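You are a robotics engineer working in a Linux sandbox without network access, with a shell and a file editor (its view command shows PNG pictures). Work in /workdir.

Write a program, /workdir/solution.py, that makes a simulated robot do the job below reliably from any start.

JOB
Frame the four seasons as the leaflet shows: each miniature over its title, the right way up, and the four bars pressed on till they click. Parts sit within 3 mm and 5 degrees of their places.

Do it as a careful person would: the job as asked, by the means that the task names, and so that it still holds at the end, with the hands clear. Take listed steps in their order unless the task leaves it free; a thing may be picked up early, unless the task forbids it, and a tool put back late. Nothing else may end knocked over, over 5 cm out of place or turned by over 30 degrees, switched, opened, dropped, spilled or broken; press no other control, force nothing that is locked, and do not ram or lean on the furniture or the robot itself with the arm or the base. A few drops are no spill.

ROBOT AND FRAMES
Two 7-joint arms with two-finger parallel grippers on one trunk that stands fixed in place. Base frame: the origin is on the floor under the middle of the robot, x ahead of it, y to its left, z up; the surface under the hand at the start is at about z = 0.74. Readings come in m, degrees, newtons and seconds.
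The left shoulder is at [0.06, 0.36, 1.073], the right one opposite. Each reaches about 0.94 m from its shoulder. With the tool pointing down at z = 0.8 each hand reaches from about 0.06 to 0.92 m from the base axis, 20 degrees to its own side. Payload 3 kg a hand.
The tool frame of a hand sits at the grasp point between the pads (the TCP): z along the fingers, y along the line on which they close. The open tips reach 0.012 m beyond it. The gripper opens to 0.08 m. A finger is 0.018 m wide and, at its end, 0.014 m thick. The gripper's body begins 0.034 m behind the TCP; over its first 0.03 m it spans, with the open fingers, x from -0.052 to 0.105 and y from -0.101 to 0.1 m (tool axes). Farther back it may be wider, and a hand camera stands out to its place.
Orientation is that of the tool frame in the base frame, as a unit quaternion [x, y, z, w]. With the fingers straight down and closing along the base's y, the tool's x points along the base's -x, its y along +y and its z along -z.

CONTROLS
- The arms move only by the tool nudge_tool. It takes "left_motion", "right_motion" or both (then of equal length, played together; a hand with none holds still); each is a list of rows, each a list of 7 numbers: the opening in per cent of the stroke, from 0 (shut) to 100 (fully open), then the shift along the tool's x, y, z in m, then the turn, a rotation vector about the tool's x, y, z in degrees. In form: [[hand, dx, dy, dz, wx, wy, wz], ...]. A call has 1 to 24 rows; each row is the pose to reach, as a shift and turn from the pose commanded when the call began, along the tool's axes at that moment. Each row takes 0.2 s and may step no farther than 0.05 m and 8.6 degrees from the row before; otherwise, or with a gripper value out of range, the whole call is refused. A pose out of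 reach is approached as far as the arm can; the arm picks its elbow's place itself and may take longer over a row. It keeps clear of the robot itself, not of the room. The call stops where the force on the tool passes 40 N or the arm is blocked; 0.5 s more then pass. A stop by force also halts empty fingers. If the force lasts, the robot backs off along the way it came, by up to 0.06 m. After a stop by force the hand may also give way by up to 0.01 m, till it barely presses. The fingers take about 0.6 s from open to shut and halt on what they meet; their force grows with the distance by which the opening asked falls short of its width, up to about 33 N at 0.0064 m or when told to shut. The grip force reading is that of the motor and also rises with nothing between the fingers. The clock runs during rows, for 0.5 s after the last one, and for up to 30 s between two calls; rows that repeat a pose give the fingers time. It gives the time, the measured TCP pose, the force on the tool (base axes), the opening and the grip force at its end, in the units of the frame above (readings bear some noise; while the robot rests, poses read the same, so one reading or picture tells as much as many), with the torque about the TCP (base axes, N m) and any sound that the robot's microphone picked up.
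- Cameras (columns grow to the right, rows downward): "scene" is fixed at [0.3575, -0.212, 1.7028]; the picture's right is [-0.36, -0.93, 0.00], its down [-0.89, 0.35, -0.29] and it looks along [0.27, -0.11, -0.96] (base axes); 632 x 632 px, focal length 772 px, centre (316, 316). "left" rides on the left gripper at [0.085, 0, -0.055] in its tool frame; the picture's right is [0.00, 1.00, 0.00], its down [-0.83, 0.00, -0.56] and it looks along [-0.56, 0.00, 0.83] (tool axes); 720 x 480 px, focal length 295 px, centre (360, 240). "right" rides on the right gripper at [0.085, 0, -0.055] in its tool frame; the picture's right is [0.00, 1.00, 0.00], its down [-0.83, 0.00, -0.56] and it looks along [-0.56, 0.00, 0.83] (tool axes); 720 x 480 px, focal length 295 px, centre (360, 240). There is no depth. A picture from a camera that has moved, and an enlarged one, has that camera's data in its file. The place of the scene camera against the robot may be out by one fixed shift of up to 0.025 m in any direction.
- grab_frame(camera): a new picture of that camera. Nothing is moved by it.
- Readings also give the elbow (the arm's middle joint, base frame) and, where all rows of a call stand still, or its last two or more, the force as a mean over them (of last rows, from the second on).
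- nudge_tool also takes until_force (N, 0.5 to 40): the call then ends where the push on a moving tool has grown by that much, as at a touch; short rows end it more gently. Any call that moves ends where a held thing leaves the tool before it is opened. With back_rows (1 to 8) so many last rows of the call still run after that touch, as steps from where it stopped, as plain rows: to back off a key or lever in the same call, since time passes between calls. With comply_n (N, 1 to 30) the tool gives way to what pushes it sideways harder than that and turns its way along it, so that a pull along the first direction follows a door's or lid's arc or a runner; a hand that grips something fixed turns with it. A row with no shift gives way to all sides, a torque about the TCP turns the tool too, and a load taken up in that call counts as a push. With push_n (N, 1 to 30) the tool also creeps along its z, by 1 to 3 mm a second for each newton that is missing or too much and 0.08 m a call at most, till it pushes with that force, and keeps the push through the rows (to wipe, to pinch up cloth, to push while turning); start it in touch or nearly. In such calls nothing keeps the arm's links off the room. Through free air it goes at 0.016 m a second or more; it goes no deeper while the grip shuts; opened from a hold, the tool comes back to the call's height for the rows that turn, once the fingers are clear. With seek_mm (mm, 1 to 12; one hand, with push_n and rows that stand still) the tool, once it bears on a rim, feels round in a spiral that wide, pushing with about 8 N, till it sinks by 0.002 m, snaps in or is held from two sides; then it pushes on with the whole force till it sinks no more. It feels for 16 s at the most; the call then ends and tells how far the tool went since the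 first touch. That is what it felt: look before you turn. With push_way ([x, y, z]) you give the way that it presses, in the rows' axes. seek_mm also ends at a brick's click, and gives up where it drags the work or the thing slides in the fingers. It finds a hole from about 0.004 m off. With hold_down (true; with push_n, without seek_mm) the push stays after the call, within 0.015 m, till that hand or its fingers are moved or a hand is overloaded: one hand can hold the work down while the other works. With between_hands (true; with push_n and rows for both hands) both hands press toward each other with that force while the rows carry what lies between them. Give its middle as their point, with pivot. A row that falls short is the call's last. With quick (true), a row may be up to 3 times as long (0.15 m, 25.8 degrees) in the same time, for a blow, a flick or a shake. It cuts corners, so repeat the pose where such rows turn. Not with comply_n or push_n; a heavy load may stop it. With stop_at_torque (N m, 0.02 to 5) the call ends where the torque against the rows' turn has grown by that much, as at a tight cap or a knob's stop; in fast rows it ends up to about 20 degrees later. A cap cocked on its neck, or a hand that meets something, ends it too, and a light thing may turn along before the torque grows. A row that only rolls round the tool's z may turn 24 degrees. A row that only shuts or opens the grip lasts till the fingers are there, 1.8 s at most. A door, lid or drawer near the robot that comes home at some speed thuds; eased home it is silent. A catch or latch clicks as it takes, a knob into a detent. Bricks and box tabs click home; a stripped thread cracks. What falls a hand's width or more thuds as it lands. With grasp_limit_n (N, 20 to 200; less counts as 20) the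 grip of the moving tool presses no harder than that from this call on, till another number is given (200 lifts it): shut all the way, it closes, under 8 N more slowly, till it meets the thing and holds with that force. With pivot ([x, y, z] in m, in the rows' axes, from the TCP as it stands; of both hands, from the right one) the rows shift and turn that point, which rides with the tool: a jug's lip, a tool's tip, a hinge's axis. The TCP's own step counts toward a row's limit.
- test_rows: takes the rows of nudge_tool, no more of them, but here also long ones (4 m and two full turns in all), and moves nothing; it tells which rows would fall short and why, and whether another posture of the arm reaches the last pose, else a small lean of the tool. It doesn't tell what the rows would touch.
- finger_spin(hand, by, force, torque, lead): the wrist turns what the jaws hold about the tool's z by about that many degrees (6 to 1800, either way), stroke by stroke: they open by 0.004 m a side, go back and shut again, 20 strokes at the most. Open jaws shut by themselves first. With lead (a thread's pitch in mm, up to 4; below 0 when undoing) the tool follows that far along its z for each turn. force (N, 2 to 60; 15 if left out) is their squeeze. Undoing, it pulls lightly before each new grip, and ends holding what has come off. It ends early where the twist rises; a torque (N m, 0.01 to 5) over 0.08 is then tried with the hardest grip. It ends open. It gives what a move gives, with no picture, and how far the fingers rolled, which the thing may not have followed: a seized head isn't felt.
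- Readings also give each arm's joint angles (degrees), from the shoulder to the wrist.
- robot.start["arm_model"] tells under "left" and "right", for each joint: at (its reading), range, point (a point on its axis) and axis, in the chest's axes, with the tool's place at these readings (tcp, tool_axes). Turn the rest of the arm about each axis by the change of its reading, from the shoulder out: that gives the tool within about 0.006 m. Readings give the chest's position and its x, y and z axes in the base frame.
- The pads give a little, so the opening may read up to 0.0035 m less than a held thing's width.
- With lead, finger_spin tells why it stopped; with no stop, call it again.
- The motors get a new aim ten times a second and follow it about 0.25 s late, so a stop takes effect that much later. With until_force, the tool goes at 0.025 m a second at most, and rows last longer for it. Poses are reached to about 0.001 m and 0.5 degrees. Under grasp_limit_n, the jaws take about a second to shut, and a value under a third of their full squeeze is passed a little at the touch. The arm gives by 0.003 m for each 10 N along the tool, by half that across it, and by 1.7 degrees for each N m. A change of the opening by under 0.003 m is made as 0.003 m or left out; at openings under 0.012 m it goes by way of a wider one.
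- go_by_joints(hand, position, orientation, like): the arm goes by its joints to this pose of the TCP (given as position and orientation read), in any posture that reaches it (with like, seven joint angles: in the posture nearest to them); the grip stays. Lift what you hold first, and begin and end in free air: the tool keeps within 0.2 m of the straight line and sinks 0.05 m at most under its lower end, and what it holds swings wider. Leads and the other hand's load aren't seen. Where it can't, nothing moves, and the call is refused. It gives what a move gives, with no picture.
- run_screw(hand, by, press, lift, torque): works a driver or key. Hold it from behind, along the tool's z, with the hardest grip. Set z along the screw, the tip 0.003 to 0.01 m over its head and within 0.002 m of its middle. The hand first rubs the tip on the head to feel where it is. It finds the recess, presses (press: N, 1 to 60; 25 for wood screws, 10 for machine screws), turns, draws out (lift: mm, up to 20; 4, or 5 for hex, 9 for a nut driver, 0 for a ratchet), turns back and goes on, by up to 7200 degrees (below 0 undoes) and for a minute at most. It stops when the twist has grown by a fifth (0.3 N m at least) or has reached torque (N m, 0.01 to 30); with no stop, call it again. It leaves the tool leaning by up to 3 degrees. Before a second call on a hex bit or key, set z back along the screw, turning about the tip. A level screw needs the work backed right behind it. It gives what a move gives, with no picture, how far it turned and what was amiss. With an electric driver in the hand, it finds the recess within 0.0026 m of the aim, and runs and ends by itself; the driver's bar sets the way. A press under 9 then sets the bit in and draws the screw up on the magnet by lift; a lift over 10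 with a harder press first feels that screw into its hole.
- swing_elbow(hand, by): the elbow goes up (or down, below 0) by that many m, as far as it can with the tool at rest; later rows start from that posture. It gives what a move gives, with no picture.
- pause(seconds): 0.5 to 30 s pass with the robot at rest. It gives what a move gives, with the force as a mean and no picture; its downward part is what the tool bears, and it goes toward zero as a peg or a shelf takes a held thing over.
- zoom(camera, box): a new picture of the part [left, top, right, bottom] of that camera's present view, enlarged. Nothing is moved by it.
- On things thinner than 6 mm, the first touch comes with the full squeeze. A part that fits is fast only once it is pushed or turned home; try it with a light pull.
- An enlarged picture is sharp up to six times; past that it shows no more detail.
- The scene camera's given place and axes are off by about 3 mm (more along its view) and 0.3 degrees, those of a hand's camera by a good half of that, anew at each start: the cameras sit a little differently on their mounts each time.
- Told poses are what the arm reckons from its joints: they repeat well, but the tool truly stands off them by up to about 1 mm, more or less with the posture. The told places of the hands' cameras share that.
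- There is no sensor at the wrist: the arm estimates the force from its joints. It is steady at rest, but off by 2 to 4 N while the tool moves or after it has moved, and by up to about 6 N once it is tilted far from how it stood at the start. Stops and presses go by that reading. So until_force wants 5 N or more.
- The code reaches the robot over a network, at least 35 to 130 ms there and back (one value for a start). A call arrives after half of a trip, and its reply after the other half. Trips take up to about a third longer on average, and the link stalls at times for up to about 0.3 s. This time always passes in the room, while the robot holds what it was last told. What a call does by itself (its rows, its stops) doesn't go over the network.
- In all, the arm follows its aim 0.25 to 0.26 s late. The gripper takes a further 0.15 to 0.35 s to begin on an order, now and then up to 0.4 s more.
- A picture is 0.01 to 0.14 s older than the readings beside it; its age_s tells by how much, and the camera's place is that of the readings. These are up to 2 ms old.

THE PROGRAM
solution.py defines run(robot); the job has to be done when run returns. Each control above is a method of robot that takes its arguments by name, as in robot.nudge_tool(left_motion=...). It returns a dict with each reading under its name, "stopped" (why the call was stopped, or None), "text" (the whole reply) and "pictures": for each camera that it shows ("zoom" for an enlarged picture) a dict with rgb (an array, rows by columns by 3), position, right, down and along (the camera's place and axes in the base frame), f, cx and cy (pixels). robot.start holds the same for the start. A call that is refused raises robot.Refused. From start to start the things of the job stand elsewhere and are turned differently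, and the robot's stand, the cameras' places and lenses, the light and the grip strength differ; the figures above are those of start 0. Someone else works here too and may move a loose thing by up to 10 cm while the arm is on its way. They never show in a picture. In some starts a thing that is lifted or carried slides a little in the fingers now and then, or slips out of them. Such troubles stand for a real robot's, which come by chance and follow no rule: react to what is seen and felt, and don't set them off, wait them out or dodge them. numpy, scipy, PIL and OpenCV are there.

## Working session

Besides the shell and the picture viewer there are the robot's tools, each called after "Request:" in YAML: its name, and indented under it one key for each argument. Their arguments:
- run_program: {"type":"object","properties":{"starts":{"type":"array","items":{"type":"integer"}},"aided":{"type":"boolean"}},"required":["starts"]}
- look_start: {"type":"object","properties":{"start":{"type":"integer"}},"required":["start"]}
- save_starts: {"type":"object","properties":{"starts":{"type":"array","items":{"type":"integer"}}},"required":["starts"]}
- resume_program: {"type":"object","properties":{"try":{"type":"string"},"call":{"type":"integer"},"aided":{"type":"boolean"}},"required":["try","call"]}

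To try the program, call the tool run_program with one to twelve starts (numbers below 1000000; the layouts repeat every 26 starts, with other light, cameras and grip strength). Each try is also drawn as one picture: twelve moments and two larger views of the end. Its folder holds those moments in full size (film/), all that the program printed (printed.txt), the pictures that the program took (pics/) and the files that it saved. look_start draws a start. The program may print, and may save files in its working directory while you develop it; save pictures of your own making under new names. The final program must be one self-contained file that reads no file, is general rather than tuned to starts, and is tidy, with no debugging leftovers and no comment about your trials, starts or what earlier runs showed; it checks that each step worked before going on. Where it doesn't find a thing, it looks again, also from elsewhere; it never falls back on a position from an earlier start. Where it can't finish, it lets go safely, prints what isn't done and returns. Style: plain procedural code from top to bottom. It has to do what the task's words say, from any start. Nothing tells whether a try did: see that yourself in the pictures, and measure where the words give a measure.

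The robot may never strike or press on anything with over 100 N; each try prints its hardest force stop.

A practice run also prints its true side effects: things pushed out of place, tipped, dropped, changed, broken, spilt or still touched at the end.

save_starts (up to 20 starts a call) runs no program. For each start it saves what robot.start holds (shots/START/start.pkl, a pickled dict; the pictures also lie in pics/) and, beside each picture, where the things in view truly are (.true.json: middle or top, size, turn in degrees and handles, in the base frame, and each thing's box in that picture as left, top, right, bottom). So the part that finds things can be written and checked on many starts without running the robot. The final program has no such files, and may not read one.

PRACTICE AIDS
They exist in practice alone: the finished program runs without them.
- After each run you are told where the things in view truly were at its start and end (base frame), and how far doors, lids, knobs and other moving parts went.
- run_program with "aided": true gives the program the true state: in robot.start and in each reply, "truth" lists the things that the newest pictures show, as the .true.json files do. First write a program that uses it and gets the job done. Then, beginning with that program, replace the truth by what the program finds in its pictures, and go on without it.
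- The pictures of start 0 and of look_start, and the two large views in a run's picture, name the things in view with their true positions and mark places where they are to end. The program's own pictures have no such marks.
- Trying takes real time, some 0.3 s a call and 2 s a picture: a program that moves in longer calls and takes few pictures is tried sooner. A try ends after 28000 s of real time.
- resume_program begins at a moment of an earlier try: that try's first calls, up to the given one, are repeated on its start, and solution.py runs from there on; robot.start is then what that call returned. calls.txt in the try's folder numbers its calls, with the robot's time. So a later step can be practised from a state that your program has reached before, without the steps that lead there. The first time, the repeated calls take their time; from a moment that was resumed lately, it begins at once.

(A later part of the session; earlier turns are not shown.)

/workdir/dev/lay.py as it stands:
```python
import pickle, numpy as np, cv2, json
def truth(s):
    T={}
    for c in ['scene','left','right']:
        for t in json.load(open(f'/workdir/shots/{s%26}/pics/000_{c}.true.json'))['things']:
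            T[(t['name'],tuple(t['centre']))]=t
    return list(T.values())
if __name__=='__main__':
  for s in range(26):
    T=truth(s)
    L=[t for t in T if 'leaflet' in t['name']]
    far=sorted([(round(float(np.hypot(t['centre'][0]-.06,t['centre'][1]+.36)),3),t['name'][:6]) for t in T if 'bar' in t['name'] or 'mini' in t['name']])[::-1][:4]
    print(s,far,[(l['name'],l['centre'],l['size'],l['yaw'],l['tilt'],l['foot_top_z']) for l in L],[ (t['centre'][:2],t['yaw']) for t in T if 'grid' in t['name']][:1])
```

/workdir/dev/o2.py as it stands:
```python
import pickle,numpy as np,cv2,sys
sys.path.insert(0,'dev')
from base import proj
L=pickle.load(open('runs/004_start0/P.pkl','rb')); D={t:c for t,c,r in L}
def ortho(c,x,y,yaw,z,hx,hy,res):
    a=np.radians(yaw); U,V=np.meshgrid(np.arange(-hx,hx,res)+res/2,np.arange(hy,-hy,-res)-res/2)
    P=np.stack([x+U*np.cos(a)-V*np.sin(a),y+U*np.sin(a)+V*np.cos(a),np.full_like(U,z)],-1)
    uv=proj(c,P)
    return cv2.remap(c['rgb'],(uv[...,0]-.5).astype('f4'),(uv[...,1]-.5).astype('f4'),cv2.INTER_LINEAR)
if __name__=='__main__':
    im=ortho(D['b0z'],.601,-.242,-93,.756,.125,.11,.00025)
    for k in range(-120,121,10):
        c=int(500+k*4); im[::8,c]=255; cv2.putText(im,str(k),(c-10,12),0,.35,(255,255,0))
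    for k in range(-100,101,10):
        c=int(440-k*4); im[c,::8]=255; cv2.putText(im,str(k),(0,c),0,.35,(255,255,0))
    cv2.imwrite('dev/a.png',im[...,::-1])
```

```bash
cd /workdir; cat > dev/tex.py <<'E'
import sys; sys.path.insert(0,'dev')
from o2 import *
ims=[]
for n,x,y,yaw in [('spring',.698,-.424,-92),('summer',.743,-.513,24),('autumn',.44,-.436,82),('winter',.607,-.427,-68)]:
    c=dict(D[n+'z']); R=np.array([c['right'],c['down'],c['along']]).T; c['position']=c['position']+R@[.00036,.00169,-.00637]
    im=ortho(c,x,y+.0015,yaw,.7565,.045,.035,.0002); ims.append(im)
    s=lambda u,v,r=3:im[int(175-v*5-r*5):int(175-v*5+r*5),int(225+u*5-r*5):int(225+u*5+r*5)].reshape(-1,3).mean(0).round()
    print(n,'table',s(-40,30,2),s(40,-30,2),'sky',s(22,14,7),s(-30,-6,2),'ground',s(0,-18,5),'crown',s(-22,6,5),s(-10,8,10),'bush',s(19,-5,5))
top=np.hstack(ims)
import glob
S=[pickle.load(open(f,'rb'))[0][1]['rgb'] for f in sorted(glob.glob('runs/007*/P.pkl'))]
S=[cv2.resize(s,(600,400),interpolation=cv2.INTER_AREA) for s in S[:6]]
cv2.imwrite('dev/a.png',np.vstack([top,np.hstack(S[:3]),np.hstack(S[3:])])[...,::-1])
E
python3 dev/tex.py
```

```text
spring table [56. 65. 74.] [56. 65. 74.] sky [130. 120. 125.] [135. 133. 138.] ground [103. 120.  63.] crown [147.  99. 110.] [145. 103. 110.] bush [119.  92.  99.]
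summer table [19. 22. 25.] [49. 57. 65.] sky [107. 132. 141.] [101. 130. 141.] ground [62. 88. 33.] crown [ 71. 104.  62.] [ 78. 107.  65.] bush [43. 73. 62.]
autumn table [33. 39. 44.] [65. 76. 86.] sky [ 94. 101. 124.] [ 86.  88. 111.] ground [131.  96.  43.] crown [135.  80.  36.] [142.  91.  48.] bush [85. 42. 54.]
winter table [71. 81. 92.] [65. 76. 86.] sky [ 90. 104. 131.] [ 86. 103. 135.] ground [159. 158. 156.] crown [ 79.  96. 127.] [ 76.  91. 118.] bush [ 66.  83. 112.]
```

View /workdir/dev/a.png

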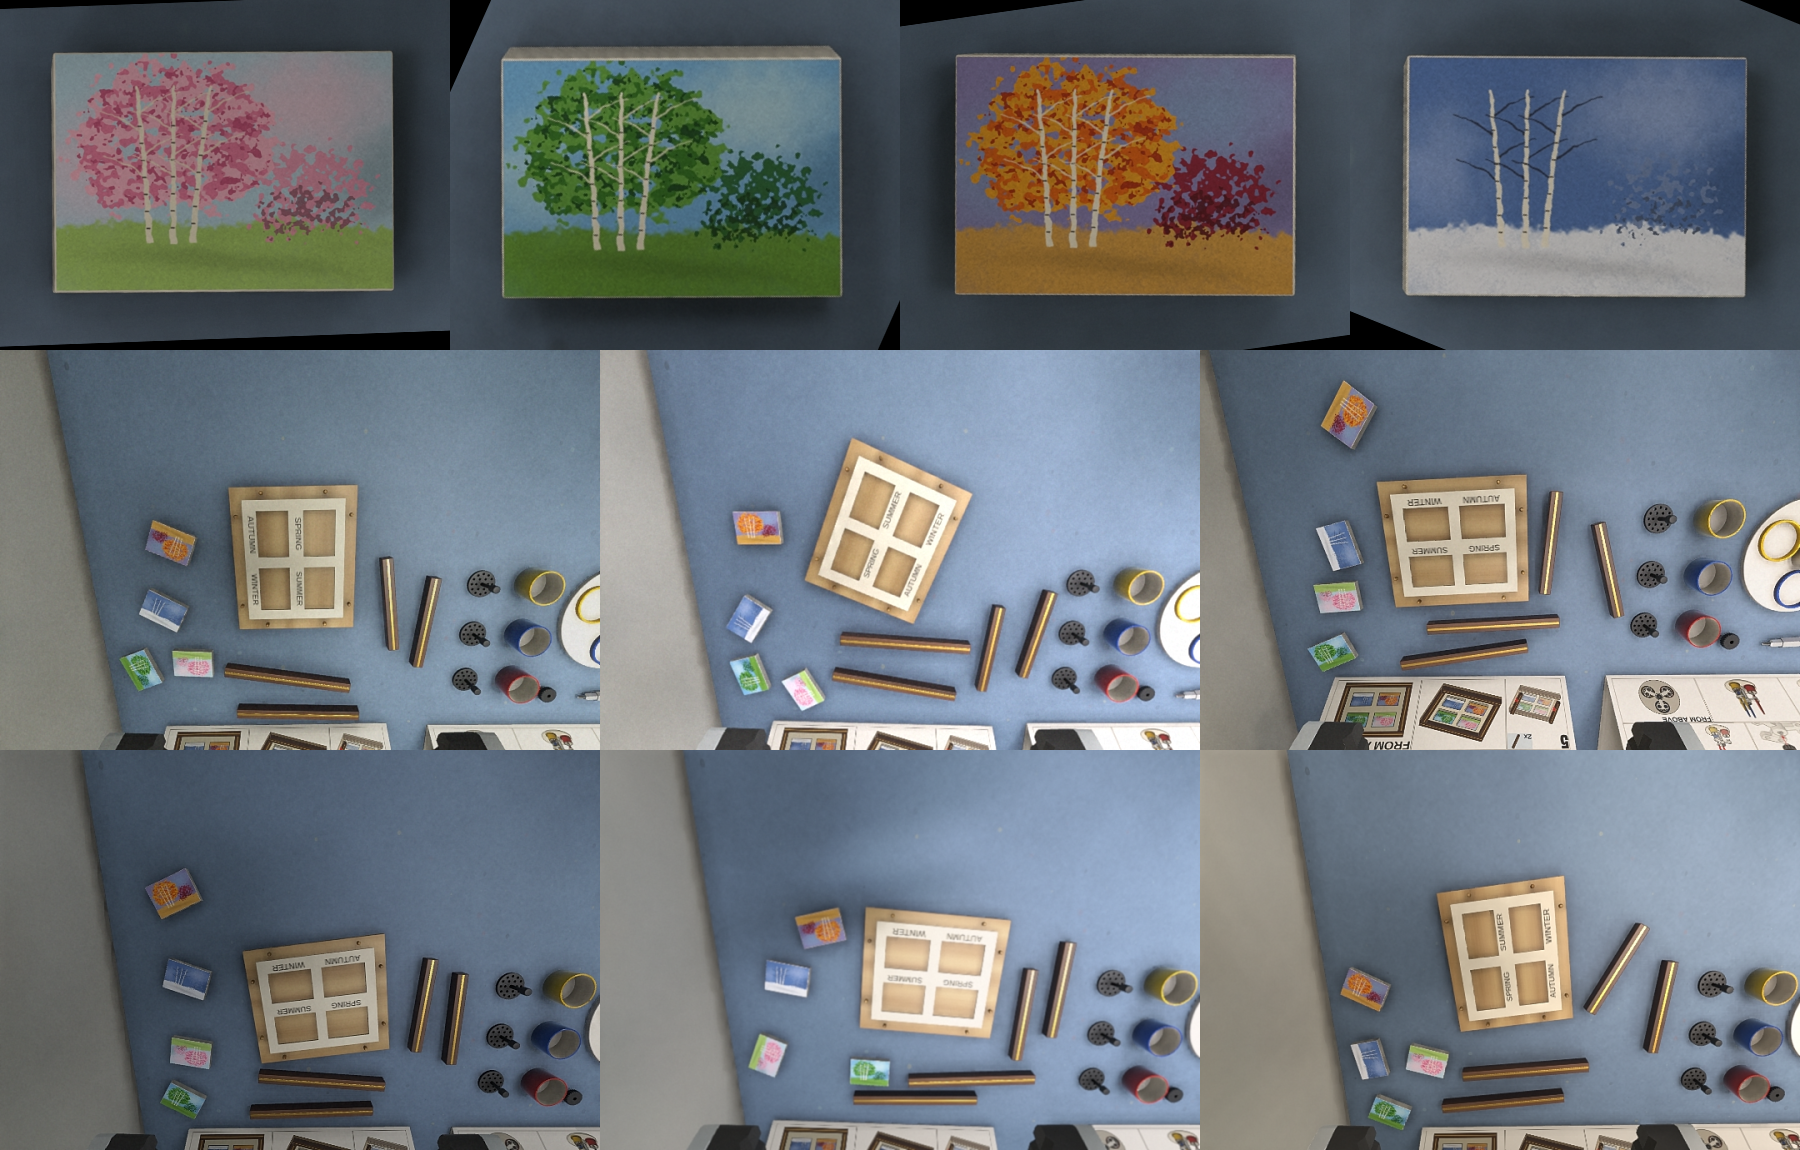

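```bash
cd /workdir; mkdir -p dev/src; cat > dev/src/p1.py <<'E'
"""Frames the four seasons with the right hand and its camera.

The parts are found in an overview picture and measured close up by fitting their edges.
A part that the upright hand cannot take is first moved to a free spot with a leaning grip.
Poses are 4 x 4 matrices; a part's origin is the middle of its underside. Units: m, degrees, N.
"""
import itertools
from types import SimpleNamespace as Record

import cv2
import numpy as np
from scipy.spatial.transform import Rotation

# ---------------------------------------------------------------- the kit

SEASONS = ("summer", "spring", "winter", "autumn")
SIZE = {season: np.array([0.068, 0.048, 0.016]) for season in SEASONS}
SIZE["long bar"] = np.array([0.224, 0.018, 0.024])
SIZE["short bar"] = np.array([0.157, 0.018, 0.024])
BOARD = np.array([0.224, 0.194, 0.014])
MAT = np.array([0.1868, 0.1568, 0.019])
WINDOW = np.array([0.0693, 0.0493])
PEGS = [(i * x, j * y) for x, y in ((0.070, 0.088), (0.103, 0.048)) for i in (-1, 1) for j in (-1, 1)]
PEG_TOP = 0.024
STRIPE_WIDTH = 0.004
LEAFLET_LEAN = 35.0

# Kind and place on the board (x, y, turn), in the order of the leaflet's steps.
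SEATS = (("summer", 0.043, 0.039, 0), ("spring", -0.043, 0.039, 0),
         ("winter", 0.043, -0.033, 0), ("autumn", -0.043, -0.033, 0),
         ("long bar", 0, 0.088, 0), ("long bar", 0, -0.088, 0),
         ("short bar", -0.103, 0, 90), ("short bar", 0.103, 0, 90))

# Colours of sky, ground, crown and bush; then those of the other surfaces.
PAINT = {"spring": ((132, 125, 132), (103, 120, 63), (145, 100, 110), (125, 94, 103)),
         "summer": ((100, 130, 142), (62, 90, 33), (64, 100, 55), (45, 76, 62)),
         "autumn": ((92, 95, 120), (131, 96, 43), (140, 84, 38), (85, 42, 54)),
         "winter": ((74, 92, 122), (150, 150, 150), (72, 89, 118), (70, 86, 114))}
TRUNK_RGB, TABLE_RGB, WOOD_RGB = (160, 155, 140), (58, 68, 78), (125, 98, 62)
MAT_RGB, TITLE_RGB = (155, 148, 130), (110, 105, 92)

# ---------------------------------------------------------------- the robot

SHOULDER = np.array([0.06, -0.36, 1.073])
STROKE = 0.08
TIP = 0.012
DOWN = np.diag([-1.0, 1.0, -1.0, 1.0])
HAND_BOXES = (((-0.022, -0.104, -0.110), (0.022, 0.104, -0.034)),   # body
              ((-0.055, -0.020, -0.085), (0.030, 0.020, -0.043)),   # box at its back
              ((0.078, -0.016, -0.084), (0.112, 0.016, -0.048)),    # camera
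              ((-0.048, -0.048, -0.290), (0.048, 0.048, -0.110)))   # wrist


class Trouble(Exception):
    """A step did not go as planned; the table has to be looked at anew."""


# ---------------------------------------------------------------- poses and boxes

def shift(x=0.0, y=0.0, z=0.0):
    pose = np.eye(4)
    pose[:3, 3] = x, y, z
    return pose


def twist(vector):
    """The pose with the given shift (first three) and rotation vector in degrees (last three)."""
    pose = shift(*vector[:3])
    pose[:3, :3] = Rotation.from_rotvec(vector[3:], degrees=True).as_matrix()
    return pose


def untwist(pose):
    return np.r_[pose[:3, 3], Rotation.from_matrix(pose[:3, :3]).as_rotvec(degrees=True)]


def turn(x=0.0, y=0.0, z=0.0):
    return twist([0, 0, 0, x, y, z])


def lying(x, y, z, yaw):
    return twist([x, y, z, 0, 0, yaw])


def between(first, second):
    """The second pose as seen from the first."""
    return np.linalg.inv(first) @ second


def placed(pose, points):
    return np.asarray(points) @ pose[:3, :3].T + pose[:3, 3]


def local(pose, points):
    return (np.asarray(points) - pose[:3, 3]) @ pose[:3, :3]


def yaw_of(pose):
    return np.degrees(np.arctan2(pose[1, 0], pose[0, 0]))


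def tilt_of(pose):
    return np.degrees(np.arccos(np.clip(pose[2, 2], -1, 1)))


def wrapped(angle, low=-180.0):
    return (angle - low) % 360 + low


def block(pose, size):
    """The box (pose, low corner, high corner) of a thing that stands on its origin."""
    return pose, np.array(size) * (-0.5, -0.5, 0), np.array(size) * (0.5, 0.5, 1)


def corners(box):
    return placed(box[0], list(itertools.product(*zip(box[1], box[2]))))


def hand_boxes(pose, opening):
    """Pads, fingers and the rest of the hand as boxes."""
    boxes = []
    for side in (-1, 1):
        for half, near, far, back, front in ((0.009, 0, 0.014, -0.005, TIP),
                                             (0.011, 0.006, 0.021, -0.015, -0.005),
                                             (0.012, 0.010, 0.027, -0.034, -0.015)):
            low, high = sorted(side * (opening / 2 + np.array([near, far])))
            boxes.append(((-half, low, back), (half, high, front)))
    return [(pose, np.array(low), np.array(high)) for low, high in boxes + list(HAND_BOXES)]


def hidden(eye, points, boxes, margin=0.0):
    """Tells for each point whether one of the boxes lies between it and the eye."""
    blocked = np.zeros(len(points), bool)
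    for pose, low, high in boxes:
        start = local(pose, eye)
        ray = local(pose, points) - start + 1e-9
        one, other = (low - margin - start) / ray, (high + margin - start) / ray
        enter, leave = np.minimum(one, other).max(1), np.maximum(one, other).min(1)
        blocked |= (enter < leave) & (enter > 0) & (enter < 1)
    return blocked


def gap_to(box, points):
    """How far the points lie outside the box (below 0: inside)."""
    inside = local(box[0], points)
    return np.maximum(box[1] - inside, inside - box[2]).max(-1)


E
cat > dev/src/p2.py <<'E'
# ---------------------------------------------------------------- pictures

def make_view(picture, screen):
    """A picture with its camera's told pose, its colour gradients and the boxes that screen it."""
    told = shift(*picture["position"])
    axes = np.column_stack([picture[name] for name in ("right", "down", "along")])
    told[:3, :3] = Rotation.from_matrix(axes).as_matrix()
    rgb = np.asarray(picture["rgb"], np.float32)
    smooth = cv2.GaussianBlur(rgb, (0, 0), 0.7)
    slopes = [cv2.Sobel(smooth, cv2.CV_32F, dx, 1 - dx, scale=1 / 8) for dx in (1, 0)]
    return Record(rgb=rgb, slopes=slopes, told=told, f=picture["f"], screen=screen,
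                  centre=np.array([picture["cx"], picture["cy"]]))


def project(view, camera, points):
    seen = local(camera, points)
    return view.centre + view.f * seen[..., :2] / np.maximum(seen[..., 2:], 1e-4)


def in_picture(view, pixels, margin=0.0):
    size = np.array(view.rgb.shape[1::-1])
    return ((pixels > margin) & (pixels < size - margin)).all(-1)


def sample(image, pixels):
    pixels = np.clip(pixels - 0.5, -10, 10000).astype(np.float32)
    return cv2.remap(image, pixels, None, cv2.INTER_CUBIC, borderMode=cv2.BORDER_REPLICATE)


def tones(rgb):
    """Brightness, warmth and greenness as logarithms: exposure and colour cast only add to them."""
    red, green, blue = np.moveaxis(np.log(np.maximum(np.asarray(rgb, np.float32), 0) + 8), -1, 0)
    return np.stack([(red + green + blue) / 3, red - blue, 1.5 * green - 0.75 * (red + blue)], -1)


def plan_view(view, camera, area, height, cell):
    """The picture laid out on a level plane: columns along x, rows along y."""
    xs, ys = np.arange(area[0], area[1], cell), np.arange(area[2], area[3], cell)
    points = np.stack([*np.meshgrid(xs, ys), np.full((len(ys), len(xs)), height)], -1)
    pixels = project(view, camera, points)
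    seen = in_picture(view, pixels)
    seen[seen] = ~hidden(camera[:3, 3], points[seen], view.screen, 0.002)
    blur = 0.4 * cell * view.f / max(camera[2, 3] - height, 0.05)
    rgb = sample(cv2.GaussianBlur(view.rgb, (0, 0), blur), pixels)
    if seen.any():
        rgb[~seen] = np.median(rgb[seen], axis=0)
    return Record(rgb=rgb, tones=tones(rgb), seen=seen, points=points, cell=cell)


# ---------------------------------------------------------------- finding things roughly

def canvas(size, rim, cell):
    """Coordinates, four to a cell, over a rectangle and a rim round it."""
    counts = np.round((np.array(size[:2]) + 2 * rim) / cell).astype(int) * 4
    return np.meshgrid(*[(np.arange(n) - (n - 1) / 2) * cell / 4 for n in counts])


def shrunk(rgb):
    small = cv2.resize(rgb, None, fx=0.25, fy=0.25, interpolation=cv2.INTER_AREA)
    return tones(cv2.GaussianBlur(small, (0, 0), 0.6))


def miniature_pattern(season, cell, around):
    """The painting: birches left, a bush right, ground below; with a rim in the given colour."""
    x, y = canvas(SIZE[season], -0.001 if around is None else 0.005, cell)
    sky, ground, crown, bush = PAINT[season]
    rgb = np.full((*x.shape, 3), sky, np.float32)
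    rgb[y < -0.011] = ground
    rgb[np.hypot((x - 0.019) / 0.011, (y + 0.005) / 0.008) < 1] = bush
    rgb[np.hypot((x + 0.0105) / 0.020, (y - 0.0065) / 0.0155) < 1] = crown
    for trunk in (-0.016, -0.0105, -0.005):
        rgb[(abs(x - trunk) < 0.0006) & (abs(y - 0.001) < 0.015)] = TRUNK_RGB
    if around is not None:
        rgb[(abs(x) > SIZE[season][0] / 2) | (abs(y) > SIZE[season][1] / 2)] = around
    return shrunk(rgb)


def board_pattern(cell, filled):
    """The board with its mat and titles, and with the parts of the filled seats."""
    x, y = canvas(BOARD, 0.006, cell)
    rgb = np.full((*x.shape, 3), TABLE_RGB, np.float32)
    rgb[(abs(x) < BOARD[0] / 2) & (abs(y) < BOARD[1] / 2)] = WOOD_RGB
    rgb[(abs(x) < MAT[0] / 2) & (abs(y) < MAT[1] / 2)] = MAT_RGB
    for seat, (kind, left, up, yaw) in enumerate(SEATS):
        half = SIZE[kind][1::-1] / 2 if yaw else SIZE[kind][:2] / 2
        inside = (abs(x - left) < half[0]) & (abs(y - up) < half[1])
        if kind in SEASONS:
            rgb[inside] = np.mean(PAINT[kind], axis=0) if seat in filled else WOOD_RGB
            rgb[(abs(x - left) < 0.026) & (abs(y - up + 0.0325) < 0.0045)] = TITLE_RGB
        elif seat in filled:
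            rgb[inside] = np.array(WOOD_RGB) * 0.55
    return shrunk(rgb)


def best_matches(plan, patterns, step, allowed):
    """For each pattern: the score, middle and turn of its best match where the middle is allowed."""
    rows, columns = plan.seen.shape
    side = int(np.hypot(rows, columns))
    best = {name: (-1.0, plan.points[0, 0], 0.0) for name in patterns}
    for yaw in np.arange(0, 180, step):
        warp = cv2.getRotationMatrix2D(((columns - 1) / 2, (rows - 1) / 2), yaw, 1)
        warp[:, 2] += (side - columns) / 2, (side - rows) / 2
        image = cv2.warpAffine(plan.tones, warp, (side, side), borderMode=cv2.BORDER_REPLICATE)
        mask = cv2.warpAffine(allowed.astype(np.uint8), warp, (side, side), flags=cv2.INTER_NEAREST)
        for (name, pattern), flip in itertools.product(patterns.items(), (0, 180)):
            height, width = pattern.shape[:2]
            left, top, wide, high = cv2.boundingRect(mask)
            left, top = max(left - width // 2, 0), max(top - height // 2, 0)
            part = image[top:top + high + height - 1, left:left + wide + width - 1]
            if part.shape[0] < height or part.shape[1] < width:
                continue
            scores = cv2.matchTemplate(part, np.rot90(pattern, flip // 90).copy(), cv2.TM_CCOEFF_NORMED)
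            scores *= mask[top + height // 2:, left + width // 2:][:len(scores), :scores.shape[1]]
            _, score, _, (column, row) = cv2.minMaxLoc(scores)
            if score > best[name][0]:
                middle = (left + column + (width - 1) / 2, top + row + (height - 1) / 2, 1)
                offset = cv2.invertAffineTransform(warp) @ middle * plan.cell
                best[name] = score, plan.points[0, 0] + (*offset, 0), yaw + flip
    return best


def find_stripes(plan, allowed):
    """Thin, straight gold lines on a dark ground, as (middle, turn, length)."""
    light = cv2.GaussianBlur(np.log(plan.rgb[..., :2].mean(-1).clip(0) + 8), (0, 0), 0.7)
    disc = cv2.getStructuringElement(cv2.MORPH_ELLIPSE, (int(0.009 / plan.cell) | 1,) * 2)
    ridge = cv2.morphologyEx(light, cv2.MORPH_TOPHAT, disc)
    warmth = cv2.GaussianBlur(plan.tones[..., 1], (0, 0), 1) - np.median(plan.tones[..., 1])
    gold = (ridge > 0.22) & (warmth > 0.4) & allowed & plan.seen
    stripes = []
    lines = cv2.HoughLinesP(gold.astype(np.uint8), 1, np.pi / 360, int(0.06 / plan.cell),
                            minLineLength=0.10 / plan.cell, maxLineGap=0.003 / plan.cell)
    points, weights = plan.points[gold], ridge[gold]
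    for line in [] if lines is None else lines[:, 0]:
        ends = plan.points[line[1], line[0]], plan.points[line[3], line[2]]
        middle, along = np.mean(ends, axis=0), (ends[1] - ends[0]) / np.linalg.norm(ends[1] - ends[0])
        for _ in range(3):
            near = np.flatnonzero(abs(np.cross(points - middle, along)[:, 2]) < 0.0025)
            near = near[np.argsort((points[near] - middle) @ along)]
            steps = (points[near] - middle) @ along
            runs = np.r_[0, np.cumsum(np.diff(steps) > 0.0045)]
            near = near[runs == runs[abs(steps).argmin()]]
            middle = np.average(points[near], axis=0, weights=weights[near])
            along = np.linalg.svd(points[near] - middle, full_matrices=False)[2][0]
        steps = (points[near] - middle) @ along
        middle = middle + along * (steps.min() + steps.max()) / 2
        if all(np.linalg.norm(middle - other[0]) > 0.008 for other in stripes):
            stripes.append((middle, np.degrees(np.arctan2(along[1], along[0])), np.ptp(steps)))
    return stripes


def find_limits(plan, board):
    """The wall's y, the x of the leaflet's foot and of the table's front, and what is bare table."""
    warmth = cv2.GaussianBlur(plan.tones[..., 1], (0, 0), 1)
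    on_board = local(board, plan.points)
    middle_strip = (abs(on_board[..., 0]) < 0.005) & (abs(on_board[..., 1]) < 0.06) & plan.seen
    table = np.quantile(warmth[plan.seen], 0.25)
    bare = (warmth < table + 0.4 * (np.median(warmth[middle_strip]) - table)) & plan.seen
    _, labels, stats, _ = cv2.connectedComponentsWithStats(bare.astype(np.uint8))
    bare = labels == 1 + stats[1:, cv2.CC_STAT_AREA].argmax()
    x, y = plan.points[..., 0], plan.points[..., 1]
    wall = np.median(np.where(bare, y, np.inf).min(0)[bare.sum(0) > 0.2 / plan.cell])
    across = (y[:, 0] > wall + 0.18) & (y[:, 0] < wall + 0.50)
    foot = np.quantile(np.where(bare, x, -np.inf).max(1)[across], 0.7)
    front = np.median(np.where(bare, x, np.inf).min(1)[across])
    return wall, foot, front, bare


# ---------------------------------------------------------------- measuring things exactly

ALWAYS, SIDE_HIDDEN, SIDE_SHOWN = 0, -1, 1
ANY_CHANGE, LESS_BLUE, LESS_WARM, LESS_GOLD = (0, 0, 0), (0, 0, -1), (-0.7, 0, 0.7), (-0.7, -0.7, 0)


def rectangle(pose, size, when, change, inward=False, spacing=0.005):
    """Edge marks round a rectangle, one a row: point, way along, way out, when seen, colour change."""
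    marks = []
    for axis, side in itertools.product((0, 1), (-1, 1)):
        along, out = np.eye(3)[axis], np.eye(3)[1 - axis] * side
        count = max(int(size[axis] / spacing), 4 if size[axis] > 0.01 else 1)
        for step in ((np.arange(count) + 0.5) / count - 0.5) * (size[axis] - 0.003):
            point = along * step + out * size[1 - axis] / 2
            marks.append([*placed(pose, point), *pose[:3, :3] @ along,
                          *pose[:3, :3] @ (-out if inward else out), when, *change])
    return np.array(marks)


def stripe_marks(pose, kind):
    length, _, height = SIZE[kind]
    return rectangle(pose @ shift(z=height), (length - 0.002, STRIPE_WIDTH), ALWAYS, LESS_GOLD)


def part_marks(kind):
    size = SIZE[kind]
    top = shift(z=size[2])
    if kind in SEASONS:
        return np.vstack([rectangle(top, size - 0.0003, ALWAYS, ANY_CHANGE, spacing=0.003),
                          rectangle(shift(), size, SIDE_SHOWN, ANY_CHANGE)])
    ends = rectangle(top, (size[0] - 0.002, STRIPE_WIDTH), ALWAYS, LESS_GOLD)
    ends = ends[ends[:, 6] != 0]
    return np.vstack([stripe_marks(shift(), kind), rectangle(top, size - 0.0003, SIDE_HIDDEN, ANY_CHANGE),
                      np.repeat(ends, 7, axis=0)])


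def seat_on_board(seat):
    _, x, y, yaw = SEATS[seat]
    return lying(x, y, BOARD[2], yaw)


def board_marks(filled):
    marks = [rectangle(shift(z=MAT[2]), MAT, SIDE_HIDDEN, LESS_BLUE),
             rectangle(shift(z=BOARD[2] - 0.0002), BOARD, SIDE_HIDDEN, LESS_WARM)]
    for seat, (kind, x, y, _) in enumerate(SEATS):
        if kind in SEASONS and seat not in filled:
            marks.append(rectangle(shift(x, y, MAT[2]), WINDOW, SIDE_HIDDEN, LESS_BLUE, inward=True))
        elif kind not in SEASONS and seat in filled:
            marks.append(stripe_marks(seat_on_board(seat), kind))
    return np.vstack(marks)


def find_edges(view, camera, marks, pose, boxes, reach):
    """Searches across each visible mark for its edge; gives marks, edge pixels, normals, strengths."""
    eye, points = camera[:3, 3], placed(pose, marks[:, :3])
    along, out = marks[:, 3:6] @ pose[:3, :3].T, marks[:, 6:9] @ pose[:3, :3].T
    facing = ((eye - points) * out).sum(1) / np.linalg.norm(eye - points, axis=1)
    due = (marks[:, 9] == ALWAYS) | np.where(marks[:, 9] == SIDE_SHOWN, facing > 0.12, facing < 0.01)
    due &= in_picture(view, project(view, camera, points), 4)
    due &= ~hidden(eye, points, view.screen, 0.0015) & ~hidden(eye, points, boxes, 0.001)
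    marks, points, along, out = marks[due], points[due], along[due], out[due]
    if not len(marks):
        return marks, np.zeros((0, 2)), np.zeros((0, 2)), np.zeros(0)
    pixels = project(view, camera, points)
    tangent = project(view, camera, points + 0.001 * along) - pixels
    normal = tangent[:, ::-1] * (1, -1) / np.linalg.norm(tangent, axis=1, keepdims=True)
    normal *= np.sign(((project(view, camera, points + 0.001 * out) - pixels) * normal).sum(1))[:, None]
    radius = np.maximum(reach * view.f / np.linalg.norm(eye - points, axis=1), 2.0)
    steps = np.linspace(-1, 1, 49)
    probes = pixels[:, None] + (radius[:, None] * steps)[..., None] * normal[:, None]
    change = np.mean([sample(view.slopes[axis], probes + k * tangent[:, None]) * normal[:, axis, None, None]
                      for k in (-1.2, -0.6, 0, 0.6, 1.2) for axis in (0, 1)], axis=0) * 2
    strength = np.where(marks[:, 10:].any(1)[:, None], (change * marks[:, None, 10:]).sum(-1),
                        np.linalg.norm(change, axis=-1))
    peaks = (strength[:, 1:-1] >= strength[:, :-2]) & (strength[:, 1:-1] > strength[:, 2:])
    best = (np.where(peaks, strength[:, 1:-1], 0) * (1 - 0.6 * steps[1:-1] ** 2)).argmax(1)
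    rows = np.arange(len(marks))
    before, at, after = (strength[rows, best + k] for k in range(3))
    offset = np.clip(0.5 * (after - before) / np.maximum(2 * at - before - after, 1e-6), -0.5, 0.5)
    found = pixels + (radius * (steps[best + 1] + offset * (steps[1] - steps[0])))[:, None] * normal
    return marks, found, normal, np.where(peaks[rows, best], at, 0)


def misses(view, camera, pose, edges):
    """By how many pixels each mark misses its edge."""
    marks, found, normal, _ = edges
    return ((project(view, camera, placed(pose, marks[:, :3])) - found) * normal).sum(1)


def adjust(errors, values, spread, trust, tolerance):
    """Robust least squares; the values are expected to be near 0, within their spread."""
    for _ in range(5):
        now = errors(values)
        slopes = np.column_stack([(errors(values + step) - now) * 1000 for step in np.diag(spread / 1000)])
        weighted = slopes.T * trust / (1 + (now / tolerance) ** 2) ** 2
        values = values - spread * np.linalg.solve(weighted @ slopes + np.eye(len(values)),
                                                   weighted @ now + values / spread)
    return values


def trust_in(edges):
    return np.clip(edges[3] / 4 - 0.25, 0, 1)


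def fit(view, camera, marks, guess, spread, boxes, reach):
    """Moves the guessed pose onto the edges; gives the pose and the share of marks that agree."""
    values, spread = np.zeros(6), np.array(spread, float)
    pixel = np.linalg.norm(camera[:3, 3] - guess[:3, 3]) / view.f
    for radius in [reach, reach] + [r for r in (0.004, 0.002, 0.001) if r < reach] + [0.0007]:
        edges = find_edges(view, camera, marks, guess @ twist(values), boxes, radius)
        if len(edges[0]) < 15:
            return guess, 0.0
        values = adjust(lambda v: misses(view, camera, guess @ twist(v), edges), values, spread,
                        trust_in(edges), max(radius / pixel, 1.2))
    pose = guess @ twist(values)
    agree = (abs(misses(view, camera, pose, edges)) < max(0.0003 / pixel, 0.8)) & (edges[3] > 2)
    return pose, agree.mean()


E
cat > dev/t1.py <<'E'
import sys,glob,pickle,time
sys.path.insert(0,'dev')
exec(open('dev/src/p1.py').read()+open('dev/src/p2.py').read())
from lay import truth
AREA=(0.28,1.02,-0.70,0.20)
ims=[]
for f in sorted(glob.glob('runs/007*/P.pkl')):
    s=int(f.split('start')[1].split('/')[0]); t,c,r=pickle.load(open(f,'rb'))[0]
    H=shift(*r['right_position']); H[:3,:3]=Rotation.from_quat(r['right_orientation']).as_matrix()
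    v=make_view(c,hand_boxes(H,.08)); cam=v.told; T=truth(s); t0=time.time()
    def err(name,P,per=360,add=0):
        t=min([t for t in T if t['name'].startswith(name)],key=lambda t:np.hypot(*(t['centre'][:2]-P[:2,3])))
        return f"({(P[0,3]-t['centre'][0])*1e3:.0f},{(P[1,3]-t['centre'][1])*1e3:.0f},{(yaw_of(P)-t['yaw']-add+per/2)%per-per/2:.0f})"
    pl=plan_view(v,cam,AREA,.759,.003)
    sc,m,yaw=best_matches(pl,{'b':board_pattern(.003,[])},4,pl.seen)['b']
    o=f'{s} board {sc:.2f}'
    fits=[fit(v,cam,board_marks([]),lying(m[0],m[1],.74,yaw+k),(.01,.01,.005,.3,.3,3),[],.006) for k in (0,180)]
    B,q=max(fits,key=lambda f:f[1]); o+=f' q {fits[0][1]:.2f}/{fits[1][1]:.2f} '+err('frame b',B)
    pl=plan_view(v,cam,AREA,.74,.002); wall,foot,front,bare=find_limits(pl,B); o+=f' wall {wall:.3f} foot {foot:.3f} front {front:.3f} t={time.time()-t0:.1f}\n   '
    pl=plan_view(v,cam,AREA,.756,.0025); ok=pl.seen&(pl.points[...,0]<foot)&(pl.points[...,1]>wall)
    M=best_matches(pl,{k:miniature_pattern(k,.0025,TABLE_RGB) for k in SEASONS},8,ok)
    for k,(sc,m,yaw) in M.items():
        P,q=fit(v,cam,part_marks(k),lying(m[0],m[1],.74,yaw),(.01,.01,.002,.3,.3,5),[],.004); o+=f' {k[:3]} {sc:.2f} q{q:.2f}'+err(k,P)
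    o+=f' t={time.time()-t0:.1f}\n   '
    pl=plan_view(v,cam,AREA,.764,.001)
    for m,yaw,l in find_stripes(pl,(pl.points[...,0]<foot)&(pl.points[...,1]>wall)):
        k='long bar' if l>.19 else 'short bar'
        P,q=fit(v,cam,part_marks(k),lying(m[0],m[1],.74,yaw),(.01,.01,.002,.3,.3,5),[],.002); o+=f' {l*1e3:.0f} q{q:.2f}'+err(k[:4],P,180,0 if l>.19 else 90)
    print(o,f't={time.time()-t0:.1f}'); ims.append(bare.astype('u1')*255)
cv2.imwrite('dev/a.png',np.vstack([np.hstack(ims[:4]),np.hstack(ims[4:])]))
E
python3 dev/t1.py
```

```text
28 board 0.83 q 1.00/0.90 (2,-2,0) wall -0.586 foot 0.942 front 0.346 t=1.7
    sum 0.88 q0.84(3,-2,-0) spr 0.91 q0.88(2,-2,-0) win 0.89 q0.83(3,-2,-0) aut 0.92 q0.77(3,-1,0) t=5.0
    222 q0.99(3,-2,-0) 221 q0.99(3,-2,0) 154 q1.00(2,-1,0) 154 q1.00(2,-2,-0) t=5.9
33 board 0.89 q 1.00/0.87 (1,1,-0) wall -0.580 foot 0.940 front 0.344 t=1.6
    sum 0.86 q0.96(-1,0,-0) spr 0.91 q0.89(-2,1,-0) win 0.88 q0.81(-0,1,-1) aut 0.92 q0.88(1,2,-1) t=5.1
    219 q0.95(1,0,-0) 221 q1.00(1,1,-1) 154 q1.00(0,1,-1) 154 q1.00(1,1,-1) t=6.0
34 board 0.90 q 1.00/0.97 (0,-1,1) wall -0.632 foot 0.836 front 0.344 t=1.6
    sum 0.90 q0.81(-1,2,-1) spr 0.93 q0.79(-1,1,0) win 0.83 q0.85(-0,0,1) aut 0.94 q0.85(1,1,1) t=4.6
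    220 q0.94(-0,0,-0) 221 q0.98(-1,-0,1) 152 q0.97(-1,-1,1) 153 q1.00(-2,-0,0) t=5.4
35 board 0.86 q 1.00/0.90 (3,-1,0) wall -0.536 foot 0.946 front 0.344 t=1.6
    sum 0.88 q0.84(4,-3,-1) spr 0.93 q0.91(3,-2,-0) win 0.87 q0.82(4,-4,0) aut 0.94 q0.81(2,-3,0) t=5.0
    223 q0.98(4,-1,-0) 222 q0.99(4,-2,0) 155 q0.99(3,0,0) 155 q0.98(3,-0,0) t=5.8
39 board 0.87 q 1.00/0.87 (0,-1,0) wall -0.534 foot 0.942 front 0.346 t=1.5
    sum 0.89 q0.99(-1,-0,0) spr 0.92 q0.79(-0,-1,-0) win 0.89 q0.71(-1,-0,0) aut 0.93 q0.89(-0,-1,-0) t=4.8
    221 q0.95(0,-1,-0) 220 q1.00(1,-1,0) t=5.6
40 board 0.85 q 1.00/0.89 (0,2,0) wall -0.530 foot 0.938 front 0.340 t=1.7
    sum 0.89 q0.85(-1,5,1) spr 0.92 q0.90(-1,4,-0) win 0.84 q0.85(0,4,1) aut 0.92 q0.68(1,4,-0) t=5.1
    219 q1.00(-1,3,1) 219 q1.00(-0,3,0) 151 q0.93(-1,1,0) t=5.8
48 board 0.84 q 1.00/0.92 (-1,-1,0) wall -0.534 foot 0.938 front 0.346 t=1.5
    sum 0.85 q0.91(-2,-1,-0) spr 0.92 q0.93(-3,-1,-0) win 0.88 q0.82(-2,0,-1) aut 0.92 q0.78(-1,0,0) t=4.5
    221 q0.97(-2,-1,0) 220 q0.98(-3,-2,0) 154 q1.00(-2,-2,0) 153 q1.00(-2,-3,-0) t=5.3
49 board 0.86 q 1.00/0.85 (0,2,0) wall -0.530 foot 0.942 front 0.346 t=1.6
    sum 0.91 q0.86(-1,3,-1) spr 0.92 q0.90(-1,2,0) win 0.91 q0.64(-1,4,0) aut 0.92 q0.71(1,3,-0) t=4.9
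    195 q0.78(-2,10,-0) 219 q0.99(1,2,-0) 152 q0.97(0,2,-0) 152 q0.98(0,1,-0) t=5.8
```

```bash
cd /workdir && ls && ls dev dev/src runs && cat dev/src/p1.py
```

```text
dev
pics
runs
shots
solution.py
start0
dev:
a.png
b.png
base.py
geo.pkl
geo.py
hand.py
lay.py
m0.png
m1.png
m2.png
mont.py
o2.py
ortho.py
show.py
src
t1.py
tex.py

dev/src:
p1.py
p2.py

runs:
003_start0
004_start0
005_start3
006_start0
007_start28
007_start33
007_start34
007_start35
007_start39
007_start40
007_start48
007_start49
"""Frames the four seasons with the right hand and its camera.

The parts are found in an overview picture and measured close up by fitting their edges.
A part that the upright hand cannot take is first moved to a free spot with a leaning grip.
Poses are 4 x 4 matrices; a part's origin is the middle of its underside. Units: m, degrees, N.
"""
import itertools
from types import SimpleNamespace as Record

import cv2
import numpy as np
from scipy.spatial.transform import Rotation

# ---------------------------------------------------------------- the kit

SEASONS = ("summer", "spring", "winter", "autumn")
SIZE = {season: np.array([0.068, 0.048, 0.016]) for season in SEASONS}
SIZE["long bar"] = np.array([0.224, 0.018, 0.024])
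SIZE["short bar"] = np.array([0.157, 0.018, 0.024])
BOARD = np.array([0.224, 0.194, 0.014])
MAT = np.array([0.1868, 0.1568, 0.019])
WINDOW = np.array([0.0693, 0.0493])
PEGS = [(i * x, j * y) for x, y in ((0.070, 0.088), (0.103, 0.048)) for i in (-1, 1) for j in (-1, 1)]
PEG_TOP = 0.024
STRIPE_WIDTH = 0.004
LEAFLET_LEAN = 35.0

# Kind and place on the board (x, y, turn), in the order of the leaflet's steps.
SEATS = (("summer", 0.043, 0.039, 0), ("spring", -0.043, 0.039, 0),
         ("winter", 0.043, -0.033, 0), ("autumn", -0.043, -0.033, 0),
         ("long bar", 0, 0.088, 0), ("long bar", 0, -0.088, 0),
         ("short bar", -0.103, 0, 90), ("short bar", 0.103, 0, 90))

# Colours of sky, ground, crown and bush; then those of the other surfaces.
PAINT = {"spring": ((132, 125, 132), (103, 120, 63), (145, 100, 110), (125, 94, 103)),
         "summer": ((100, 130, 142), (62, 90, 33), (64, 100, 55), (45, 76, 62)),
         "autumn": ((92, 95, 120), (131, 96, 43), (140, 84, 38), (85, 42, 54)),
         "winter": ((74, 92, 122), (150, 150, 150), (72, 89, 118), (70, 86, 114))}
TRUNK_RGB, TABLE_RGB, WOOD_RGB = (160, 155, 140), (58, 68, 78), (125, 98, 62)
MAT_RGB, TITLE_RGB = (155, 148, 130), (110, 105, 92)

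# ---------------------------------------------------------------- the robot

SHOULDER = np.array([0.06, -0.36, 1.073])
STROKE = 0.08
TIP = 0.012
DOWN = np.diag([-1.0, 1.0, -1.0, 1.0])
HAND_BOXES = (((-0.022, -0.104, -0.110), (0.022, 0.104, -0.034)),   # body
              ((-0.055, -0.020, -0.085), (0.030, 0.020, -0.043)),   # box at its back
              ((0.078, -0.016, -0.084), (0.112, 0.016, -0.048)),    # camera
              ((-0.048, -0.048, -0.290), (0.048, 0.048, -0.110)))   # wrist


class Trouble(Exception):
    """A step did not go as planned; the table has to be looked at anew."""


# ---------------------------------------------------------------- poses and boxes

def shift(x=0.0, y=0.0, z=0.0):
    pose = np.eye(4)
    pose[:3, 3] = x, y, z
    return pose


def twist(vector):
    """The pose with the given shift (first three) and rotation vector in degrees (last three)."""
    pose = shift(*vector[:3])
    pose[:3, :3] = Rotation.from_rotvec(vector[3:], degrees=True).as_matrix()
    return pose


def untwist(pose):
    return np.r_[pose[:3, 3], Rotation.from_matrix(pose[:3, :3]).as_rotvec(degrees=True)]


def turn(x=0.0, y=0.0, z=0.0):
    return twist([0, 0, 0, x, y, z])


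def lying(x, y, z, yaw):
    return twist([x, y, z, 0, 0, yaw])


def between(first, second):
    """The second pose as seen from the first."""
    return np.linalg.inv(first) @ second


def placed(pose, points):
    return np.asarray(points) @ pose[:3, :3].T + pose[:3, 3]


def local(pose, points):
    return (np.asarray(points) - pose[:3, 3]) @ pose[:3, :3]


def yaw_of(pose):
    return np.degrees(np.arctan2(pose[1, 0], pose[0, 0]))


def tilt_of(pose):
    return np.degrees(np.arccos(np.clip(pose[2, 2], -1, 1)))


def wrapped(angle, low=-180.0):
    return (angle - low) % 360 + low


def block(pose, size):
    """The box (pose, low corner, high corner) of a thing that stands on its origin."""
    return pose, np.array(size) * (-0.5, -0.5, 0), np.array(size) * (0.5, 0.5, 1)


def corners(box):
    return placed(box[0], list(itertools.product(*zip(box[1], box[2]))))


def hand_boxes(pose, opening):
    """Pads, fingers and the rest of the hand as boxes."""
    boxes = []
    for side in (-1, 1):
        for half, near, far, back, front in ((0.009, 0, 0.014, -0.005, TIP),
                                             (0.011, 0.006, 0.021, -0.015, -0.005),
                                             (0.012, 0.010, 0.027, -0.034, -0.015)):
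            low, high = sorted(side * (opening / 2 + np.array([near, far])))
            boxes.append(((-half, low, back), (half, high, front)))
    return [(pose, np.array(low), np.array(high)) for low, high in boxes + list(HAND_BOXES)]


def hidden(eye, points, boxes, margin=0.0):
    """Tells for each point whether one of the boxes lies between it and the eye."""
    blocked = np.zeros(len(points), bool)
    for pose, low, high in boxes:
        start = local(pose, eye)
        ray = local(pose, points) - start + 1e-9
        one, other = (low - margin - start) / ray, (high + margin - start) / ray
        enter, leave = np.minimum(one, other).max(1), np.maximum(one, other).min(1)
        blocked |= (enter < leave) & (enter > 0) & (enter < 1)
    return blocked


def gap_to(box, points):
    """How far the points lie outside the box (below 0: inside)."""
    inside = local(box[0], points)
    return np.maximum(box[1] - inside, inside - box[2]).max(-1)
```

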